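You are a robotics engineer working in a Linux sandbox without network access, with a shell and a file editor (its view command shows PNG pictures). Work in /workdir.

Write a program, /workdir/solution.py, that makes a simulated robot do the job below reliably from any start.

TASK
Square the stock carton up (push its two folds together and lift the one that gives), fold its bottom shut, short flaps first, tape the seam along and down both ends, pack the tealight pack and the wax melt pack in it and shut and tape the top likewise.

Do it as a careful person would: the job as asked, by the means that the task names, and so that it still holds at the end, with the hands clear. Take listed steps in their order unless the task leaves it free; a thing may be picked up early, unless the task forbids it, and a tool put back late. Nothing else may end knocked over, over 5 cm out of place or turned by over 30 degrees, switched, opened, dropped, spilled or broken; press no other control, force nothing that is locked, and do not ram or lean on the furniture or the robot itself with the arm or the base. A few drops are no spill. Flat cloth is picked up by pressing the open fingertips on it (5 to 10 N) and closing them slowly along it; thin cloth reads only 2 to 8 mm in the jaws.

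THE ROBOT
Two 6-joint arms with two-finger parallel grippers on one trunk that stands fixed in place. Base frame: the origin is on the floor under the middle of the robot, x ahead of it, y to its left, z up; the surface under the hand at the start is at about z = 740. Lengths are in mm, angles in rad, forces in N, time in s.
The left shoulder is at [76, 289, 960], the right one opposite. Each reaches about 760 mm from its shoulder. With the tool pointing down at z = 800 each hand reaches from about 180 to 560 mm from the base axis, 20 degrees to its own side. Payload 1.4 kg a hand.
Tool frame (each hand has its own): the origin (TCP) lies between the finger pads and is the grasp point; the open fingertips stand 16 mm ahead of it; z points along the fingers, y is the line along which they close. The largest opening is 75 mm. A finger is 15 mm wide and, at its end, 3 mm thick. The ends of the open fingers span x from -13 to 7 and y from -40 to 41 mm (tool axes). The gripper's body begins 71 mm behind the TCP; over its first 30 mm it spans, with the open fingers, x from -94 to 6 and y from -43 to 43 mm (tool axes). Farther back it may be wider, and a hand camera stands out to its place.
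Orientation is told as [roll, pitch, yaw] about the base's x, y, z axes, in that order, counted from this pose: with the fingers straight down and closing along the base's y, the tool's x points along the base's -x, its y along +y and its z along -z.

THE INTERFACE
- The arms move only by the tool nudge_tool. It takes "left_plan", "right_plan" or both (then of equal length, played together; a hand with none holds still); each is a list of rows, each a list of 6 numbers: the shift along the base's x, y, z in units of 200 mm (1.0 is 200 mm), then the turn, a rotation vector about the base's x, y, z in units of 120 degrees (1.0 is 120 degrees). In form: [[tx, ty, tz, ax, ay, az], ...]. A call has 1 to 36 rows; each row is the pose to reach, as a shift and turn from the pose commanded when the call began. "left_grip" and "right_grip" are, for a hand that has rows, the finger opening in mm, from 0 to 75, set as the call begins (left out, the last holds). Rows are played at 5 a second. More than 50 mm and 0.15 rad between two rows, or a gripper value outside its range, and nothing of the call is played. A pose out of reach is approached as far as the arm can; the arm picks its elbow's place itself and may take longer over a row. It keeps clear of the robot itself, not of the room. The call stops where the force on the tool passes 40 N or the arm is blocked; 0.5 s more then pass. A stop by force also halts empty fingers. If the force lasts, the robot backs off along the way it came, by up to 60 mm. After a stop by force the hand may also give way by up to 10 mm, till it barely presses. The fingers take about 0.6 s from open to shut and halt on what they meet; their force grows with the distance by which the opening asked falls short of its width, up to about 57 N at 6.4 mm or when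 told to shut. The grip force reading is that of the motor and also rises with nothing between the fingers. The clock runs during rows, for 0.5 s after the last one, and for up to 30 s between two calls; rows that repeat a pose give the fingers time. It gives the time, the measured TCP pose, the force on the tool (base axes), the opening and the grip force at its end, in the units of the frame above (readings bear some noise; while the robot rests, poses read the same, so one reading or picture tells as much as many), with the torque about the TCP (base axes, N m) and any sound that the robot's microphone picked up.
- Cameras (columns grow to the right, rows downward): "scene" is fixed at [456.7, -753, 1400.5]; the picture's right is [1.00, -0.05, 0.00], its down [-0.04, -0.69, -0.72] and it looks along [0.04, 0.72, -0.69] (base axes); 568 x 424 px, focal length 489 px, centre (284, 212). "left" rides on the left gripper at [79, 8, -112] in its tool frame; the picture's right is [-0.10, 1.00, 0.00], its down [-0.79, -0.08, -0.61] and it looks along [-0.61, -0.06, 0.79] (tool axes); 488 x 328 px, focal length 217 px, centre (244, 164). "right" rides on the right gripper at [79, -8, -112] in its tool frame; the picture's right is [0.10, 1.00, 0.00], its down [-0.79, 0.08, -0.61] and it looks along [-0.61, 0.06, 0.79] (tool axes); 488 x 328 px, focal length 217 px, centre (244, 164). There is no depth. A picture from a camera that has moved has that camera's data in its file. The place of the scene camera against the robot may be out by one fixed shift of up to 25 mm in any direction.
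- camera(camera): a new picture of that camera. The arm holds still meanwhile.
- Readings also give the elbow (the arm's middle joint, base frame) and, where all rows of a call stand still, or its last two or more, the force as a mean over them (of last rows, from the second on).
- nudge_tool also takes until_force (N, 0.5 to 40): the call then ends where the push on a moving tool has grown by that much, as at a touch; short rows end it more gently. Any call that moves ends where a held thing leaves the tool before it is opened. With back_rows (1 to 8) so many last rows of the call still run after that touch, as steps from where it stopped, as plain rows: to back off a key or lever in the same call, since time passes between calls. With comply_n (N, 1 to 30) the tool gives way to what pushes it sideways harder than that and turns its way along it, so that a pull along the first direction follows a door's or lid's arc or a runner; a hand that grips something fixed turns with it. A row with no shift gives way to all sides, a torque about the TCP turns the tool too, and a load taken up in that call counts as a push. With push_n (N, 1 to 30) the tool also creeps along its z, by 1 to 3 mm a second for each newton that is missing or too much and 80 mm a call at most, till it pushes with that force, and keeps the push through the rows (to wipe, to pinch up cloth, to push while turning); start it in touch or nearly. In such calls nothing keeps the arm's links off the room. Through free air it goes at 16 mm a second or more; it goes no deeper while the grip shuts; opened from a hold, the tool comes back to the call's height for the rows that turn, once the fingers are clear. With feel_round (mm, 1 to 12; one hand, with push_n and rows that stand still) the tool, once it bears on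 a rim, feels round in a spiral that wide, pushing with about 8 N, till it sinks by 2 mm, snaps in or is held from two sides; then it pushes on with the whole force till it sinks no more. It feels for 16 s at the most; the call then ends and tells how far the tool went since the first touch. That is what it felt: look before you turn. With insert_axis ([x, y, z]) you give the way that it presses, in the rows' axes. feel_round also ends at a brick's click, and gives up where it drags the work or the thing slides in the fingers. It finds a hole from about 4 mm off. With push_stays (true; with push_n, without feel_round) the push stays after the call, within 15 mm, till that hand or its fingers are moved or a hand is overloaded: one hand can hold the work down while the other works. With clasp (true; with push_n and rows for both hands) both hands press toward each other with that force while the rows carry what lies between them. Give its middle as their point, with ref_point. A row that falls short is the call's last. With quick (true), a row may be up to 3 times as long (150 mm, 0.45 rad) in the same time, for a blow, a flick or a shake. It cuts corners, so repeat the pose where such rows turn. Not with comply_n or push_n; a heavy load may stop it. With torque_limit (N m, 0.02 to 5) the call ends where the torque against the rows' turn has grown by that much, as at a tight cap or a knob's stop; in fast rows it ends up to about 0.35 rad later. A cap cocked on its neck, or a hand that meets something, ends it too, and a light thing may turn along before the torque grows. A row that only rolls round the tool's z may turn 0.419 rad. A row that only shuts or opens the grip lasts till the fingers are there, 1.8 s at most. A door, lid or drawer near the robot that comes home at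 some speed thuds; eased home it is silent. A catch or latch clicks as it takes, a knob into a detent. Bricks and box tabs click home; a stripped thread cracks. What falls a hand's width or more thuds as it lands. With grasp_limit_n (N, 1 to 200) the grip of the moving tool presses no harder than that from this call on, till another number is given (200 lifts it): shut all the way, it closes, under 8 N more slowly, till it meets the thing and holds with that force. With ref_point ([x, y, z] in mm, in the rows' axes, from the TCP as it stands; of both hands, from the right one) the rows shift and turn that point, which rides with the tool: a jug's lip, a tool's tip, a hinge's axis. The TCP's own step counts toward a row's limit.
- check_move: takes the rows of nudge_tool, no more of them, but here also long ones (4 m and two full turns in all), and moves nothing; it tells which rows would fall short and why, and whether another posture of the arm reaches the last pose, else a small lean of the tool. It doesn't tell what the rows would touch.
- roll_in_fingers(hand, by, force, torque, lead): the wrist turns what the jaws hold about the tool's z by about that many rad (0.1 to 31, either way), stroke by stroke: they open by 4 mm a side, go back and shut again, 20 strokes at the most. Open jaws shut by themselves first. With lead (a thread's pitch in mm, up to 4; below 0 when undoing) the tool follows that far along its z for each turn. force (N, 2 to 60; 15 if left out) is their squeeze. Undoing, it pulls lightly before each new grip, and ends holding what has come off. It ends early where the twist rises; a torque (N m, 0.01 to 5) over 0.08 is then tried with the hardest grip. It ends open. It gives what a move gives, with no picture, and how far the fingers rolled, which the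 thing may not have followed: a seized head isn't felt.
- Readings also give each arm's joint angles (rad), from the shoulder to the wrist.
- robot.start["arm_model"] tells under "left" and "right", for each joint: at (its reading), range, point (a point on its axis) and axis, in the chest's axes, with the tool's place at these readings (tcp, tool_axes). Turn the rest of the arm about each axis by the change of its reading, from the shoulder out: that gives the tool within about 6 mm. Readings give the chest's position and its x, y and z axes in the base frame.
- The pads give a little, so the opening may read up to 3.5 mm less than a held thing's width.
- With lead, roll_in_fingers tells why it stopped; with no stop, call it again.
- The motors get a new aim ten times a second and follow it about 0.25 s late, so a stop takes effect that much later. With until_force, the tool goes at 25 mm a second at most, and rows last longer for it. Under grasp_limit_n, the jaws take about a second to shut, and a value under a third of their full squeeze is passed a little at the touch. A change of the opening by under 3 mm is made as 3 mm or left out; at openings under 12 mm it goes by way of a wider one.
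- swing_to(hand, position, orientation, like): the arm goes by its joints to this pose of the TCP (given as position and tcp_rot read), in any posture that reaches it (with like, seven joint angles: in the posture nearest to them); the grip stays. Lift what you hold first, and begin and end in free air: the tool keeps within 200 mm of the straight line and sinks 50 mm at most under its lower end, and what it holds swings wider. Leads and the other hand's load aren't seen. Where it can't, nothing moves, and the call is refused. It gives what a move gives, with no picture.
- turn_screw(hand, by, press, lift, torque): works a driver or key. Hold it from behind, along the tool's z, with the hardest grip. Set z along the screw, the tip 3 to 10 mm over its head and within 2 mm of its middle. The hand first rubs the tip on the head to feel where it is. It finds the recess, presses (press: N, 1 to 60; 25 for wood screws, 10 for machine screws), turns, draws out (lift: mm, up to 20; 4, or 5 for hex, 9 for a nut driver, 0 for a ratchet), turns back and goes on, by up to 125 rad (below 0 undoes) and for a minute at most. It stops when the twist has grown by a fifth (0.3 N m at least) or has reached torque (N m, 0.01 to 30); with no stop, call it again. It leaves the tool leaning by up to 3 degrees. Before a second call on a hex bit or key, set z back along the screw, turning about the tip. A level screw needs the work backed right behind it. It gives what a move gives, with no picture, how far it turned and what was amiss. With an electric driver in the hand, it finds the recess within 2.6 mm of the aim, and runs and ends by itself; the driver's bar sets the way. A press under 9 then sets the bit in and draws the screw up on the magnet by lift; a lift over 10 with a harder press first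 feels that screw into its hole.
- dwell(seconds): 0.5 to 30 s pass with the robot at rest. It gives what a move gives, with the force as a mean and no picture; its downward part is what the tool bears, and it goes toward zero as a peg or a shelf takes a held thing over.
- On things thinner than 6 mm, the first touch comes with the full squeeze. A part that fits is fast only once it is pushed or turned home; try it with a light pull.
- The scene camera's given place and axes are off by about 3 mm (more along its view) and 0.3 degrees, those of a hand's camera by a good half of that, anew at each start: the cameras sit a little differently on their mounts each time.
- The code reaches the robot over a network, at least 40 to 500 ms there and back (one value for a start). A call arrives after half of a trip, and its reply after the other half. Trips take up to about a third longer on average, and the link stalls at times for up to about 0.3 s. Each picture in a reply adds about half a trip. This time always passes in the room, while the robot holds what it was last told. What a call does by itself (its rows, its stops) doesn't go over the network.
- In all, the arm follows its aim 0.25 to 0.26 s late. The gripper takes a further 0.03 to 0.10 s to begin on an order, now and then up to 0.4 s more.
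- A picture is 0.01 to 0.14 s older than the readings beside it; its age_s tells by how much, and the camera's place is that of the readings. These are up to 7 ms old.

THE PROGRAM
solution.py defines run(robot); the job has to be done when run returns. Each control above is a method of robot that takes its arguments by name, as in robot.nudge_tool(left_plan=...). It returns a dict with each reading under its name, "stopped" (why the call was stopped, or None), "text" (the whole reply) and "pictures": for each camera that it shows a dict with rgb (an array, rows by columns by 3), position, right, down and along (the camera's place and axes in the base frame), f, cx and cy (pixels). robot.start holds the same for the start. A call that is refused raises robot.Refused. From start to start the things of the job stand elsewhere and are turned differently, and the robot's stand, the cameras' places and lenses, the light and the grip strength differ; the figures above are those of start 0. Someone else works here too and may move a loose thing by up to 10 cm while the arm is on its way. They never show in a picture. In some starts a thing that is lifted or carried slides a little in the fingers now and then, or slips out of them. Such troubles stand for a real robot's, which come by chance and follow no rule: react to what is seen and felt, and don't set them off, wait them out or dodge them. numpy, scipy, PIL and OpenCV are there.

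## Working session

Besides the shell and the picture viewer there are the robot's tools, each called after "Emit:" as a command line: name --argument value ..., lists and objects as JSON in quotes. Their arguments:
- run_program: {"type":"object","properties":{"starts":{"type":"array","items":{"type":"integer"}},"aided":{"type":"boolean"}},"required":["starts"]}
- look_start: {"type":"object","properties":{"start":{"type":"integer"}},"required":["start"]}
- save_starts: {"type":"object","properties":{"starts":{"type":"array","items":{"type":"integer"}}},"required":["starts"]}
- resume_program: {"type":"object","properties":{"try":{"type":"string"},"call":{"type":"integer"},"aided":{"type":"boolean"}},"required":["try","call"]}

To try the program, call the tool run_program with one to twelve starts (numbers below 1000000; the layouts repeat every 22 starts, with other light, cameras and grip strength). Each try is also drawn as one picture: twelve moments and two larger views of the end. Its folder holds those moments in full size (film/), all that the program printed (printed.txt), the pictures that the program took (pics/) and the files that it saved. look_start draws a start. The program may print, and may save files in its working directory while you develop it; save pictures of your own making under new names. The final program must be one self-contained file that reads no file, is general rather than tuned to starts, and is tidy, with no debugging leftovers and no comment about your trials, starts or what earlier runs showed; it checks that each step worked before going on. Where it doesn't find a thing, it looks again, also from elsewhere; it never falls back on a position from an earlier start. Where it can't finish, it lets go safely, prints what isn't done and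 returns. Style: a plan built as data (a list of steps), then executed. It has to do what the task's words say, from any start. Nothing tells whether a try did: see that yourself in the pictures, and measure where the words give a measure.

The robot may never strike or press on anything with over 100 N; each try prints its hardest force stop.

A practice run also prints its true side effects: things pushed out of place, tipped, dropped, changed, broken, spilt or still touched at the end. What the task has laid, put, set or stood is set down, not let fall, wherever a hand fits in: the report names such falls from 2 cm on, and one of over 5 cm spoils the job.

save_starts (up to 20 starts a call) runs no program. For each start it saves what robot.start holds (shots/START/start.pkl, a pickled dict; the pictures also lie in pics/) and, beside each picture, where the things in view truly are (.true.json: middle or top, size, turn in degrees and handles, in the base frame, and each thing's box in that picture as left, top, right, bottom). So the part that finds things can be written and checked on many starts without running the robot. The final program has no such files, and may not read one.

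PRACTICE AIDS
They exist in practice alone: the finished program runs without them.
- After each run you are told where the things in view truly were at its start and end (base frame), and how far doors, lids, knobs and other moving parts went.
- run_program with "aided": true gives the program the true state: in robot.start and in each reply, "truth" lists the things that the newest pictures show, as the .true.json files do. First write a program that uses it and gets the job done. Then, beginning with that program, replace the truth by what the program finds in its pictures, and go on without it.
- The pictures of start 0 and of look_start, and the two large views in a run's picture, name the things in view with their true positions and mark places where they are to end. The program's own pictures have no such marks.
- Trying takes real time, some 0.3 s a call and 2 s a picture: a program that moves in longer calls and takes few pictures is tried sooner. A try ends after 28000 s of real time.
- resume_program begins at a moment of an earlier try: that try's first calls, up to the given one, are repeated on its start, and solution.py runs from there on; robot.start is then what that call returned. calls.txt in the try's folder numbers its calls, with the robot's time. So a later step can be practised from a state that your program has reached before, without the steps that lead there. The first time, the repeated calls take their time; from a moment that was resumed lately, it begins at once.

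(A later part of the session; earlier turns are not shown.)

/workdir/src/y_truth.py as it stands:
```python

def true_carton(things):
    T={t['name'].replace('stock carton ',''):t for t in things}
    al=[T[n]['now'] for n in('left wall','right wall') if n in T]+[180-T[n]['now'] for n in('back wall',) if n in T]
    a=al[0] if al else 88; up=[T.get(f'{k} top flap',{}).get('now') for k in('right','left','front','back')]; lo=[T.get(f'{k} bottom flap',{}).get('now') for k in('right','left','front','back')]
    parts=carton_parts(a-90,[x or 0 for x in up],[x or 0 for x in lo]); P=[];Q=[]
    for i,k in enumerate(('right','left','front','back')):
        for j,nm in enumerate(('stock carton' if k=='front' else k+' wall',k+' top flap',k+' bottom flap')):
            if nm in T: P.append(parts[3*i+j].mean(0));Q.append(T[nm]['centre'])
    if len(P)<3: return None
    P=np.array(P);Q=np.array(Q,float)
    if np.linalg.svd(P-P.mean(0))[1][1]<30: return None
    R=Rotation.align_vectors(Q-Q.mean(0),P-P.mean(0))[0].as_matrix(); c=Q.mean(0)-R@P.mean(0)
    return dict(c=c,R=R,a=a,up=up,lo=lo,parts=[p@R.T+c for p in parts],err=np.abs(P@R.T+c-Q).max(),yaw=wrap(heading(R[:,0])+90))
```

View /workdir/v/a.png

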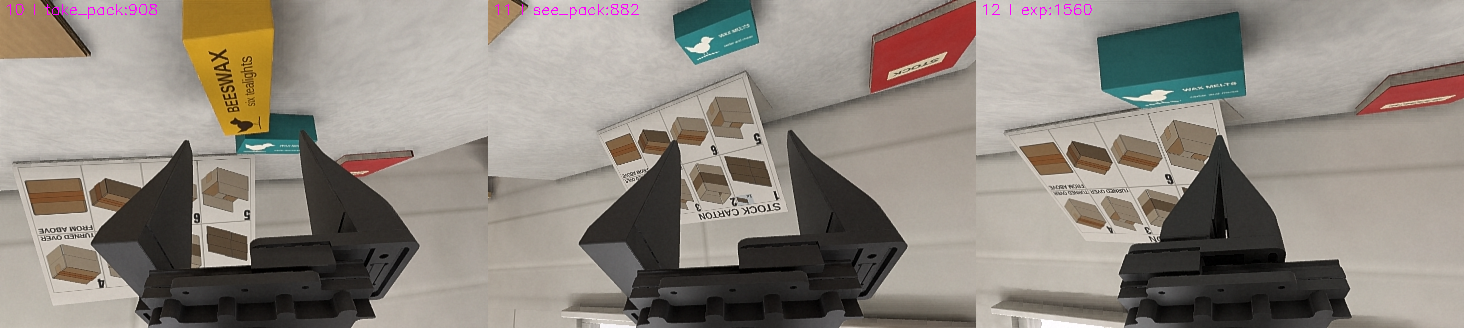

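```bash
cd /workdir && ls src && wc -l src/* && cat mk.sh && cat src/a_geo.py src/d_arms.py
```

```text
a_geo.py
b_see.py
c_things.py
d_arms.py
e_poses.py
f_job.py
g_carton.py
h_tape.py
i_plan.py
y_truth.py
z_dev.py
  178 src/a_geo.py
  181 src/b_see.py
  176 src/c_things.py
  139 src/d_arms.py
  118 src/e_poses.py
  221 src/f_job.py
  272 src/g_carton.py
  105 src/h_tape.py
   50 src/i_plan.py
   14 src/y_truth.py
   95 src/z_dev.py
 1549 total
#!/bin/bash
# mk.sh final | mk.sh ['python overrides']
cd /workdir
if [ "$1" = final ]; then cat src/[a-i]_*.py > solution.py; else (cat src/[a-i]_*.py src/y_truth.py src/z_dev.py; echo "$1") > solution.py; fi
python3 -m py_compile solution.py
"""Squares up a flat carton, shuts and tapes its bottom, packs it, and shuts and tapes its top.

Lengths are in mm, forces in N and angles in degrees, joint angles apart. A pose is (position, axes).
"""
import itertools

import cv2
import numpy as np
from scipy.spatial.transform import Rotation

X, Y, Z = np.eye(3)
LEFT, RIGHT = HANDS = ("left", "right")
SIDE = {LEFT: 1, RIGHT: -1}
TABLE = 740.0


# ---------------------------------------------------------------- geometry

def vec(*values):
    return np.array(values, float)


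def norm(v):
    return float(np.linalg.norm(v))


def unit(v):
    return v / norm(v)


def level(v):
    return v * vec(1, 1, 0)


def sin(a):
    return np.sin(np.radians(a))


def cos(a):
    return np.cos(np.radians(a))


def wrap(a, period=360):
    return (a + period / 2) % period - period / 2


def heading(v):
    return np.degrees(np.arctan2(v[1], v[0]))


def spin(w):
    """Rotation matrix of a rotation vector in rad."""
    return cv2.Rodrigues(np.asarray(w, float))[0]


def rotvec(R):
    return Rotation.from_matrix(R).as_rotvec()


def rot(axis, angle):
    return spin(unit(axis) * np.radians(angle))


def tool(z, x):
    """Tool axes with the fingers along z and the camera's side toward x."""
    z = unit(z)
    x = unit(x - z * (z @ x))
    return np.column_stack([x, np.cross(z, x), z])


def tip_at(point, R, across=0.0):
    """Pose that puts a fingertip, so far off the tool's axis, at a point."""
    return point - R @ vec(0, across, 16), R


def moved(pose, shift):
    return pose[0] + shift, pose[1]


def swung(pose, pivot, R):
    return pivot + R @ (pose[0] - pivot), R @ pose[1]


def between(a, b, t):
    return a[0] + (b[0] - a[0]) * t, spin(rotvec(b[1] @ a[1].T) * t) @ a[1]


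# ---------------------------------------------------------------- the arms

DOWN = np.diag([-1.0, 1.0, -1.0])
BASE = {LEFT: vec(60, 300, 960), RIGHT: vec(60, -300, 960)}
LIMITS = np.array([[-2.583, 3.019], [-1.536, 2.059], [0.035, 3.054],
                   [-1.536, 1.536], [0.035, 3.107], [-2.059, 2.059]])
SHOULDER, UPPER_ARM, FOREARM, ELBOW_BEND, WRIST = 20.0, 264.0, 252.2, 0.2403, 73.9
WRIST_TO_TCP = vec(44.2, 0, 166.4)
STIFFNESS = vec(80, 80, 80, 10, 10, 10)  # N m per rad


def chain(hand, q):
    """Tool pose at these joint angles, and a point and the axis of each joint."""
    g = -SIDE[hand]
    A = spin(Z * g * q[0])
    shoulder = BASE[hand] + A @ X * SHOULDER
    elbow = shoulder + A @ spin(Y * q[1]) @ Z * UPPER_ARM
    pitch = elbow + A @ spin(Y * (q[1] + q[2] - ELBOW_BEND)) @ Z * FOREARM
    B = A @ spin(Y * (q[1] + q[2] + q[3]))
    wrist = pitch + B @ Z * WRIST
    R = B @ spin(X * g * (q[4] - np.pi / 2)) @ spin(Z * g * q[5])
    points = np.array([BASE[hand], shoulder, elbow, pitch, wrist, wrist])
    axes = np.array([g * Z, A[:, 1], A[:, 1], A[:, 1], g * B[:, 0], g * R[:, 2]])
    return (wrist + R @ WRIST_TO_TCP, R), points, axes


def forward(hand, q):
    return chain(hand, q)[0]


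def inverse(hand, pose):
    """Joint angles for a pose, and the room left to the limits (below 0: out of reach)."""
    g = -SIDE[hand]
    wrist = pose[0] - pose[1] @ WRIST_TO_TCP - BASE[hand]
    azimuth = np.arctan2(wrist[1], wrist[0])
    R = spin(-Z * azimuth) @ pose[1]
    yaw = np.arcsin(np.clip(-R[1, 2], -1, 1))
    pitch = (np.arctan2(R[0, 2], R[2, 2]) + 1) % (2 * np.pi) - 1
    rest = (spin(Y * pitch) @ spin(X * yaw)).T @ R
    r = np.hypot(wrist[0], wrist[1]) - SHOULDER - WRIST * np.sin(pitch)
    z = wrist[2] - WRIST * np.cos(pitch)
    span = np.hypot(r, z)
    bend = np.arccos(np.clip((span ** 2 - UPPER_ARM ** 2 - FOREARM ** 2) / (2 * UPPER_ARM * FOREARM), -1, 1))
    lift = np.arctan2(r, z) - np.arctan2(FOREARM * np.sin(bend), UPPER_ARM + FOREARM * np.cos(bend))
    q = vec(g * azimuth, lift, bend + ELBOW_BEND, pitch - lift - bend - ELBOW_BEND,
            np.pi / 2 + g * yaw, g * np.arctan2(rest[1, 0], rest[0, 0]))
    return q, min((q - LIMITS[:, 0]).min(), (LIMITS[:, 1] - q).min(), (UPPER_ARM + FOREARM - span) / 100)


def room(hand, *poses):
    return min(inverse(hand, pose)[1] for pose in poses)


def joint_torques(hand, q, force, at=None):
    """Torques in N m that a force at a point (the TCP if none is given) puts on the joints."""
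    pose, points, axes = chain(hand, q)
    return np.cross(axes, (pose[0] if at is None else at) - points) @ force / 1000


def weight_levers(hand, q):
    """How far, in m, the hand's middle stands out from each joint's axis."""
    p, R = forward(hand, q)
    return joint_torques(hand, q, Z, p - 90 * R[:, 2])


def pushing(hand, pose, force, at=None, weight=0.0, weight_at=None):
    """The aim at which the soft joints, held at pose, give this force and bear this weight."""
    q = inverse(hand, pose)[0]
    torques = joint_torques(hand, q, force, at) + joint_torques(hand, q, weight * Z, weight_at)
    return forward(hand, q + torques / STIFFNESS)


def within_reach(hand, pose, margin=0.08):
    """The pose, leant away from the arm's base about the fingertips as far as the reach needs."""
    tip = pose[0] + 16 * pose[1][:, 2]
    axis = np.cross(tip - BASE[hand], Z)
    leant = [swung(pose, tip, rot(axis, angle)) for angle in range(0, 42, 2)]
    return next((p for p in leant if room(hand, p) > margin), pose)


def leaning(hand, along, inward, outward):
    """Tool axes: fingers down and closing along a line, tipped toward the other hand and away from the robot."""
    away = np.cross(along, Z)
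    return rot(away, -SIDE[hand] * inward) @ tool(away * sin(outward) - Z * cos(outward), -away)


def watching(hand, target, offset, roll=0.0):
    """Pose whose camera, at target + offset, has the target in the clear part of its picture."""
    R = rot(np.cross(offset, Z), 24) @ tool(-offset, level(offset))
    R = rot(offset, roll) @ R
    return within_reach(hand, (target + offset - R @ vec(79, 0, -112), R))


# ---------------------------------------------------------------- moving

FRICTION = vec(4.7, 1.0, 7.9, 6.4, 8.1, 6.8)   # mrad by which each joint trails its aim,
LOAD_FRICTION = vec(0, 30, 12.6, 46, 7, 0)     # and more for each m of lever
SAG = vec(0, -1.3, 12.4, -13.5, 0, 0)
MOST_ROWS, LONGEST_ROW, WIDEST_ROW = 36, 48.0, 0.14


class Trouble(Exception):
    """Something is not as the step needs it."""


def require(condition, complaint):
    if not condition:
        raise Trouble(complaint)


def each(make, *args, **options):
    return {hand: make(hand, *args, **options) for hand in HANDS}


def gap_between(a, b, step, turn):
    """How many rows of this length (mm) and turn (rad) lie between two poses."""
    return max(norm(a[0] - b[0]) / step, norm(rotvec(a[1] @ b[1].T)) / turn)


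def filled(keys, step, turn):
    """Rows through these keys, each a pose for every hand that moves; the first key is left out."""
    rows = []
    for a, b in zip(keys, keys[1:]):
        n = max(1, int(np.ceil(max(gap_between(a[hand], b[hand], step, turn) for hand in a))))
        rows += [{hand: between(a[hand], b[hand], k / n) for hand in a} for k in range(1, n + 1)]
    return rows


class Arms:
    """Moves the hands to true poses, making up for the joints' offsets and friction."""

    def __init__(self, robot):
        self.robot, self.reply, self.heard = robot, robot.start, ""
        self.calibration = {hand: np.zeros(9) for hand in HANDS}
        self.slack = {hand: np.zeros(6) for hand in HANDS}
        self.sent, self.aim = each(self.reading), each(self.reading)
        self.adrift = set(HANDS)

    def reading(self, hand):
        turn = Rotation.from_euler("xyz", self.reply[f"{hand}_tcp_rot"])
        return vec(*self.reply[f"{hand}_position"]), turn.as_matrix() @ DOWN

    def pose(self, hand):
        return forward(hand, inverse(hand, self.reading(hand))[0] + np.radians(self.calibration[hand][:6]))

    def tip(self, hand):
        p, R = self.pose(hand)
        return p + 16 * R[:, 2]

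    def opening(self, hand):
        return self.reply[f"{hand}_grip_width"]

    def squeeze(self, hand):
        return self.reply[f"{hand}_grip_force"]

    def order(self, hand, pose):
        """What to ask of the arm so that it comes from its last aim to this one."""
        q = inverse(hand, pose)[0]
        self.slack[hand] = np.clip(self.slack[hand] + (q - inverse(hand, self.aim[hand])[0]) / 0.012, -1, 1)
        self.aim[hand] = pose
        levers = weight_levers(hand, q)
        q += (self.slack[hand] * (FRICTION + LOAD_FRICTION * abs(levers)) + SAG * levers) / 1000
        q = np.clip(q - np.radians(self.calibration[hand][:6]), LIMITS[:, 0] + 0.01, LIMITS[:, 1] - 0.01)
        q[2] = max(q[2], ELBOW_BEND + 0.1)
        return forward(hand, q)

    def go(self, paths, step=30, turn=0.10, grip=None, hold=0, brushing=False, **options):
        """Moves hands straight through a pose or a list of poses each, in step with each other.

        With brushing, the fingers may slip off what they touch.
        """
        paths = {hand: path if isinstance(path, list) else [path] for hand, path in paths.items()}
        keys = [{hand: path[min(k, len(path) - 1)] for hand, path in paths.items()}
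                for k in range(max(map(len, paths.values())))]
        rows = filled([{hand: self.aim[hand] for hand in paths}] + keys, step, turn) + keys[-1:] * hold
        orders = [{hand: self.order(hand, pose) for hand, pose in row.items()} for row in rows]
        orders = filled([{hand: self.sent[hand] for hand in paths}] + orders, LONGEST_ROW, WIDEST_ROW)
        if grip is not None:
            options.update({f"{hand}_grip": float(grip[hand] if isinstance(grip, dict) else grip) for hand in paths})
        for first in range(0, len(orders), MOST_ROWS):
            stop = self.play(orders[first:first + MOST_ROWS], options)
            if stop and brushing and "left the tool" in stop:
                return self.go(keys[-1], step, turn, hold=hold, brushing=True, **options)
            require(not stop, stop)

    def play(self, orders, options):
        """One call of the robot; gives why it stopped, if it did."""
        plans = {f"{hand}_plan": [[*map(float, (row[hand][0] - p) / 200),
                                   *map(float, np.degrees(rotvec(row[hand][1] @ R.T)) / 120)] for row in orders]
                 for hand, (p, R) in self.sent.items() if hand in orders[0]}
        self.reply = self.robot.nudge_tool(**plans, **options)
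        self.heard += " ".join(line for line in self.reply["text"].splitlines() if line.startswith("heard"))
        self.sent.update(orders[-1])
        stop = self.reply["stopped"] or ("a pose was out of reach" if "out of reach" in self.reply["text"] else None)
        if stop:
            for hand in orders[0]:
                self.sent[hand], self.aim[hand] = self.reading(hand), self.pose(hand)
                self.adrift.add(hand)
        return stop

    def travel(self, paths, **options):
        """Like go, but on the curves that the joints make from pose to pose."""
        def curve(hand, path):
            qs = [inverse(hand, pose)[0] for pose in [self.aim[hand]] + (path if isinstance(path, list) else [path])]
            return [forward(hand, a + (b - a) * k / pieces) for a, b in zip(qs, qs[1:]) for k in range(1, pieces + 1)]

        pieces = 5
        self.go({hand: curve(hand, path) for hand, path in paths.items()}, **{"step": 40, "turn": 0.12, **options})

    def grip(self, hands, opening, force=200, hold=3):
        self.go({hand: self.aim[hand] for hand in hands}, grip=opening, hold=hold, grasp_limit_n=force, brushing=True)

    def settle(self, hand, pose):
        """Takes out what is left between a hand in free air and a pose."""
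        for _ in range(2):
            p, R = self.pose(hand)
            if norm(pose[0] - p) > 2.5:
                self.go({hand: (self.aim[hand][0] + pose[0] - p, pose[1] @ R.T @ self.aim[hand][1])}, hold=1)

    def regain(self):
        """After a stop, the pose from which rows count is only roughly known; in free air this fixes it anew."""
        for hand in sorted(self.adrift):
            p, R = self.sent[hand]
            self.reply = self.robot.swing_to(hand=hand, position=p.tolist(), like=self.reply[f"{hand}_joint angles"],
                                             orientation=Rotation.from_matrix(R @ DOWN).as_euler("xyz").tolist())
        self.adrift.clear()

    def look(self, *hands):
        return [View(hand, self.robot.camera(camera=hand)["pictures"][hand], self.reading(hand), self.opening(hand),
                     self.calibration[hand]) for hand in hands]
```

```bash
cd /workdir && cat src/e_poses.py src/f_job.py
```

```text
# ---------------------------------------------------------------- where the hands go

END_WALL = HALF_LONG + CARD_THICK
SIDE_WALL = HALF_WIDE + CARD_THICK
TOP_WALL = LONG_HINGE + CARD_THICK
FLAP_REACH = LONG_HINGE + FLAP


def raised(pose, height):
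    return moved(pose, height * Z)


def resting(hand):
    return vec(330, 300 * SIDE[hand], 1010), leaning(hand, Y, 0, 20)


def lookout(hand, target, offset):
    """A pose from which to watch a target; the offset is that of the left hand."""
    return watching(hand, target, vec(*offset[:3]) * vec(1, SIDE[hand], 1), SIDE[hand] * offset[3])


def pressing(hand, point, force=0.0):
    """Shut fingertips on something that lies flat."""
    out = unit(level(point - BASE[hand]))
    pose = within_reach(hand, tip_at(point, tool(out * sin(22) - Z * cos(22), -out)), 0.15)
    return pushing(hand, pose, -force * Z)


def on_flap(carton, outward, angle, radius, gap):
    """A point off the outer face of the standing carton's upper flap on that side, and the face's normal."""
    is_long = abs(outward @ carton.away) > 0.5
    hinge = HALF_WIDE * outward + LONG_HINGE * Z if is_long else HALF_LONG * outward + SHORT_HINGE * Z
    normal, run = cos(angle) * outward + sin(angle) * Z, cos(angle) * Z - sin(angle) * outward
    return carton.centre + hinge + radius * run + (CARD_THICK + gap) * normal, normal


def at_short_flap(hand, carton, angle, force=0.0, gap=0.0, opening=75, radius=None, inward=None):
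    """The open hand's inner finger on the short flap of its side; the other finger stays outside the wall."""
    angles = (20, 45, 70, 90, 120, 160)
    radius = radius or np.interp(angle, angles, (66, 63, 58, 55, 55, 48))
    inward = inward or np.interp(angle, angles, (35, 28, 22, 20, 18, 10))
    point, normal = on_flap(carton, SIDE[hand] * carton.along, angle, radius, gap)
    pose = tip_at(point - 10 * carton.away, leaning(hand, carton.along, inward, 22), -SIDE[hand] * opening / 2)
    return pushing(hand, pose, -force * normal)


def at_long_flap(hand, carton, angle, force=0.0, gap=0.0, radius=None, outward=15):
    """Shut fingertips on a long flap: the far one falls to the hand on whose side the carton stands."""
    far_hand = LEFT if carton.centre[1] > 20 else RIGHT
    side = 1 if hand == far_hand else -1
    point, normal = on_flap(carton, side * carton.away, angle, radius or np.interp(angle, (45, 90), (64, 52)), gap)
    R = leaning(hand, carton.along, 40, outward if hand == far_hand else 30)
    return pushing(hand, tip_at(point + SIDE[far_hand] * 15 * carton.along, R), -force * normal)


def clasping(hand, middle, yaw, force=0.0, gap=0.0, outward=22.0, lift=0.0):
    """Shut fingertips on the carton's end walls, to both sides of a point."""
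    along = rot(Z, yaw) @ Y
    R = leaning(hand, along, 32, outward + (0.65 if hand == RIGHT else -0.5) * yaw) @ rot(Z, 0.4 * yaw * (hand == LEFT))
    pose = tip_at(middle + SIDE[hand] * (END_WALL + 2 + gap) * along, R)
    return pushing(hand, pose, lift * Z - SIDE[hand] * force * along)


def over_seam(carton, along, height, force=0.0, push=0.0):
    """The open left hand astride the seam, a finger on each long flap."""
    pose = tip_at(carton.top + along * carton.along + height * Z, tool(-Z - carton.along, carton.along))
    return pushing(LEFT, pose, push * carton.along - force * Z)


def beside_seam(carton, along, height, force=0.0, push=0.0, aside=55):
    """The shut left hand on the far long flap, clear of the gun's way."""
    toward = -carton.along * cos(54) - carton.away * sin(54)
    R = tool(toward * sin(62) - Z * cos(62), -Z) @ rot(Z, -85)
    pose = tip_at(carton.top + along * carton.along + aside * carton.away + height * Z, R)
    return pushing(LEFT, pose, push * carton.along - force * (Z + 0.1 * carton.away))


def holding_pack(point, axis, lean):
    """The hand across a pack, its camera toward axis and its fingers leaning away from that."""
    return point, tool(-Z * cos(lean) - axis * sin(lean), axis)


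def pack_grasp(pack, height):
    """The most upright grasp of a pack that the left arm reaches, as (point, axis, lean), or None."""
    for lean, ahead in [(0, 0), (10, 0), (20, 0), (30, 0), (30, 12), (38, 12), (44, 18)]:
        for axis in sorted((pack.axis, -pack.axis), key=lambda axis: axis @ (pack.centre - BASE[LEFT])):
            point = level(pack.centre + ahead * axis) + height * Z
            pose = holding_pack(point, axis, lean)
            if room(LEFT, pose, raised(pose, 60)) > 0.1:
                return point, axis, lean
    return None


def holding_gun(gun, lean=0):
    """The hand on the gun's handle: leaning, to shift it, or upright with the camera over the roll, to tape."""
    p, R = gun
    return p + R @ GUN_GRIP, tool(sin(lean) * R[:, 0] - cos(lean) * R[:, 2], R[:, 0] * (-1 if lean else 1))


def bearing_gun(gun, lean=0, force=np.zeros(3)):
    """The aim that holds the gun there and presses its roller on with a force."""
    p, R = gun
    return pushing(RIGHT, holding_gun(gun, lean), force, p + R @ ROLLER, GUN_WEIGHT, p + R @ GUN_MASS)


def gun_standing(roller, along, lean):
    """The gun on its roller, its handle up and leaning the way that it travels."""
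    x, y = -cos(lean) * Z - sin(lean) * along, sin(lean) * Z - cos(lean) * along
    R = np.column_stack([x, y, np.cross(x, y)])
    return roller - R @ ROLLER, R


def gun_in_hand(pose):
    grip = holding_gun((np.zeros(3), np.eye(3)))
    R = pose[1] @ grip[1].T
    return pose[0] - R @ grip[0], R


# ---------------------------------------------------------------- the job

# Camera offsets from what is watched (x, y, z, roll), given for the left hand.
LOOKOUTS = [(-170, 230, 290, 0), (-230, 170, 240, 20), (-60, 280, 300, -10)]
SURVEY = [{LEFT: ((520, 130), (-220, 150, 340, 0)), RIGHT: ((480, -330), (-200, 170, 340, 0))},
          {LEFT: ((480, -120), (-70, 330, 290, -20)), RIGHT: ((500, -520), (-190, -40, 330, 30))},
          {LEFT: ((540, 60), (-260, 130, 260, 50)), RIGHT: ((480, -180), (-70, 330, 290, -20))},
          {LEFT: ((480, -60), (-190, 230, 330, -30)), RIGHT: ((480, -250), (-230, 200, 250, 50))}]
FLAT_PLACE = vec(520, -120, TABLE)
PACK_GRIP, CLASP, HOLD_DOWN = 16.0, 9.0, 22.0


class Job:
    """What is known of the things on the table, and how they are found and carried."""

    def __init__(self, robot):
        self.arms = Arms(robot)
        self.packs = {"tealight": Pack("tealight pack", YELLOW, (125, 46, 40)),
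                      "wax melt": Pack("wax melt pack", TEAL, (95, 54, 36))}
        self.carton = self.gun = self.gun_home = self.edge = self.set_down = None

    def watch(self, target, offset, hands=HANDS, **options):
        self.arms.travel({hand: lookout(hand, target, offset) for hand in hands}, **options)
        self.arms.regain()
        return self.arms.look(*hands)

    def survey(self):
        """Finds everything on the table, and from the same pictures how the arms and cameras are off."""
        self.arms.travel({hand: within_reach(hand, raised(self.arms.aim[hand], 30)) for hand in HANDS})
        self.arms.regain()
        self.arms.calibration, views = {hand: np.zeros(9) for hand in HANDS}, []
        for spots in SURVEY:
            self.arms.travel({hand: lookout(hand, vec(*spot, TABLE), offset) for hand, (spot, offset) in spots.items()},
                             grip=75, hold=1)
            views += self.arms.look(*HANDS)

        def recalibrate(corrections):
            for hand, correction in zip(HANDS, corrections.reshape(2, 9)):
                self.arms.calibration[hand] = correction
            for view in views:
                view.place(self.arms.calibration[view.hand])

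        flat, firm = Carton([0, 0, 0, FLAT, *OPEN], False, OPEN), [1] * 5
        values, agreement = locate(views, flat.model, [None, *flat.values[1:]], vec(30, 30, 15, *firm), calibrate=True)
        require(agreement > GOOD_FIT, "the flat carton is not to be seen")
        recalibrate(values[8:])
        flat = Carton(values[:8], False, OPEN)
        flat = max(flat, flat.changed(yaw=wrap(flat.yaw + 180)), key=lambda carton: slot_darkness(views, carton))
        tealight, wax = self.packs.values()
        require(tealight.find(views) and wax.find(views), "a pack is not to be seen")
        self.gun = None
        require(self.find_gun(views), "the tape gun is not to be seen")

        def everything(v):
            return flat.model(v[:8]) + tealight.model(v[8:11]) + wax.model(v[11:14]) + gun_model(v[14:17])

        recalibrate(np.zeros(18))
        guess, spread = np.r_[flat.values, tealight.values, wax.values, self.gun], vec(9, 9, 3, *firm, *[9, 9, 3] * 3)
        values = fit(views, everything, guess, spread, calibrate=True)[0]
        recalibrate(values[17:])
        self.carton, self.edge = Carton(values[:8], False, OPEN), find_table_edge(views)
        tealight.values, wax.values, self.gun = values[8:17].reshape(3, 3)
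        self.gun_home = None

    def see_carton(self, *expected):
        """Looks from both sides, and from elsewhere if need be, for the carton in one of these states."""
        expected, views = expected or (self.carton,), []
        for offset in LOOKOUTS:
            views += self.watch(expected[0].centre, offset)
            for state in expected:
                carton, agreement = find_carton(views, state)
                if agreement > GOOD_FIT:
                    self.carton = carton
                    return views
        raise Trouble("the carton is not to be seen as it should be")

    def confirm_carton(self, *hands):
        """A last look, just before the hands touch it, that the carton is still where it was."""
        carton, agreement = find_carton(self.arms.look(*hands or HANDS), self.carton)
        shift = norm(level(carton.centre - self.carton.centre)) + 2 * abs(wrap(carton.yaw - self.carton.yaw, 180))
        require(shift < 25 or agreement < GOOD_FIT, "the carton has been moved")

    # ------------------------------------------------------------ the packs

    def see_pack(self, pack):
        views = []
        for offset in [(-170, 60, 300, 0)] + LOOKOUTS:
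            views += self.watch(pack.centre, offset, [LEFT])
            if pack.find(views):
                return
        raise Trouble(f"the {pack.name} is not to be seen")

    def pull_nearer(self, pack):
        """Draws a pack that is out of reach toward the arm by one end, with a fingertip on its top."""
        out = unit(level(pack.centre - BASE[LEFT]))
        end = -np.copysign(pack.size[0] / 2 - 20, pack.axis @ out) * pack.axis
        point = pack.centre + end - 6 * out + pack.size[2] / 2 * Z
        self.arms.travel({LEFT: pressing(LEFT, point + 45 * Z)}, grip=0)
        self.arms.go({LEFT: [pressing(LEFT, point + 8 * Z)] + [pressing(LEFT, point - d * out, 9) for d in (0, 0, 50, 100)]
                      + [pressing(LEFT, point - 100 * out + height * Z) for height in (0, 60)]}, step=12)
        pack.values = pack.values - 80 * out
        self.see_pack(pack)

    def take_pack(self, pack, height):
        """Grasps a pack with the TCP at this height and lifts it; gives the grasp as (point, axis, lean)."""
        arms = self.arms
        for _ in range(6):
            grasp = pack_grasp(pack, height)
            if grasp is None:
                self.pull_nearer(pack)
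                continue
            pose, before = holding_pack(*grasp), pack.centre
            arms.travel({LEFT: [within_reach(LEFT, raised(pose, 150)), raised(pose, 70)]}, grip=75, hold=1)
            if not pack.find(arms.look(LEFT)):
                self.see_pack(pack)
            elif norm(pack.centre - before) < 15 and pack_grasp(pack, height):
                break
        else:
            raise Trouble(f"the {pack.name} can't be reached")
        point, axis, lean = pack_grasp(pack, height)
        pose = holding_pack(point, axis, lean)
        arms.go({LEFT: [raised(pose, 45), pose]}, step=20, hold=1)
        arms.settle(LEFT, pose)
        arms.grip([LEFT], 0, PACK_GRIP, hold=5)
        self.set_down = lambda: self.lower_pack(pack, point, axis, lean)
        require(abs(arms.opening(LEFT) - pack.size[1]) < 7, f"the {pack.name} is not in the fingers")
        arms.go({LEFT: pushing(LEFT, raised(pose, 45), 2 * Z)}, step=15)
        return point, axis, lean

    def lower_pack(self, pack, point, axis, lean):
        pose = holding_pack(point, axis, lean)
        self.arms.travel({LEFT: pushing(LEFT, raised(pose, 45), 2 * Z)})
        self.arms.go({LEFT: raised(pose, -1)}, step=12, hold=1)
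        self.arms.grip([LEFT], 75)
        self.set_down = None
        self.arms.go({LEFT: raised(pose, 70)})

    def set_packs_aside(self):
        """Lays the packs side by side at the left, clear of the carton's way and within easy reach."""
        slots = [vec(max(self.edge + 85, 400), y, TABLE) for y in (420, 330)]
        packs = sorted(self.packs.values(), key=lambda pack: norm(level(pack.centre - BASE[LEFT])))
        for pack, other in zip(packs, packs[::-1]):
            if min(norm(level(pack.centre - slot)) for slot in slots) < 25 and abs(pack.axis @ X) > 0.95:
                continue
            slot = max(slots, key=lambda slot: min(55, *(other.distance(slot + a * X) for a in (-60, 0, 60))))
            point, axis, lean = self.take_pack(pack, TABLE + 27)
            self.lower_pack(pack, slot - (point - pack.centre) @ axis * X + 27 * Z, -X, lean)
            pack.values = vec(*slot[:2], 0)
            if not pack.find(self.arms.look(LEFT)):
                self.see_pack(pack)
            require(norm(level(pack.centre - slot)) < 25, f"the {pack.name} is not where it was laid")

    # ------------------------------------------------------------ the tape gun

    def find_gun(self, views):
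        values, agreement = locate(views, gun_model, [None] * 3 if self.gun is None else self.gun, vec(30, 30, 15), 360, 15)
        if agreement > 0.55:
            self.gun = values
        return agreement > 0.55

    def see_gun(self):
        views = []
        for offset in [(-170, -30, 300, 0)] + LOOKOUTS:
            views += self.watch(gun_lying(self.gun)[0], offset, [RIGHT])
            if self.find_gun(views):
                return
        raise Trouble("the tape gun is not to be seen")

    def take_gun(self, lean):
        arms = self.arms
        for _ in range(4):
            before = self.gun
            arms.travel({RIGHT: within_reach(RIGHT, raised(holding_gun(gun_lying(before), lean), 100))}, grip=60, hold=1)
            if not self.find_gun(arms.look(RIGHT)):
                self.see_gun()
            elif norm(self.gun[:2] - before[:2]) < 15:
                break
        else:
            raise Trouble("the tape gun doesn't stay put")
        place, gun = self.gun, gun_lying(self.gun)
        pose = holding_gun(gun, lean)
        require(room(RIGHT, pose) > 0, "the tape gun can't be taken where it lies")
        arms.go({RIGHT: [raised(pose, 50), pose]}, step=20, hold=1)
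        arms.settle(RIGHT, pose)
        arms.grip([RIGHT], 0)
        self.set_down = lambda: self.lay_gun(place, lean)
        require(abs(arms.opening(RIGHT) - HANDLE_WIDTH) < 5, "the tape gun is not in the fingers")
        arms.go({RIGHT: bearing_gun(raised(gun, 35 if lean else 90), lean)}, step=15)

    def lay_gun(self, place, lean):
        gun = gun_lying(place)
        self.arms.travel({RIGHT: bearing_gun(raised(gun, 35 if lean else 110), lean)}, step=30)
        self.arms.go({RIGHT: [bearing_gun(raised(gun, 12), lean), raised(holding_gun(gun, lean), -2)]}, step=12, hold=1)
        self.arms.grip([RIGHT], 60)
        self.gun, self.set_down = np.array(place), None
        self.arms.go({RIGHT: within_reach(RIGHT, raised(holding_gun(gun, lean), 100))})
        if not self.find_gun(self.arms.look(RIGHT)):
            self.see_gun()

    def shift_gun(self, place):
        def off():
            return norm(self.gun[:2] - place[:2]) + 2 * abs(wrap(self.gun[2] - place[2]))

        if off() > 25:
            ends = gun_lying(self.gun), gun_lying(place)
            lean = next((a for a in (20, 30) if room(RIGHT, *(raised(holding_gun(g, a), 40) for g in ends)) > 0.15), 40)
            self.take_gun(lean)
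            if self.gun_home is None:
                self.gun_home = self.gun
            self.lay_gun(place, lean)
            require(off() < 35, "the tape gun is not where it was laid")

    def ready_gun(self):
        """Turns the gun so that the hand can take it the way round that taping needs."""
        self.shift_gun(vec(max(420, self.edge + 80), -500, 50))

    def return_gun(self):
        if self.gun_home is not None:
            self.shift_gun(self.gun_home)
```

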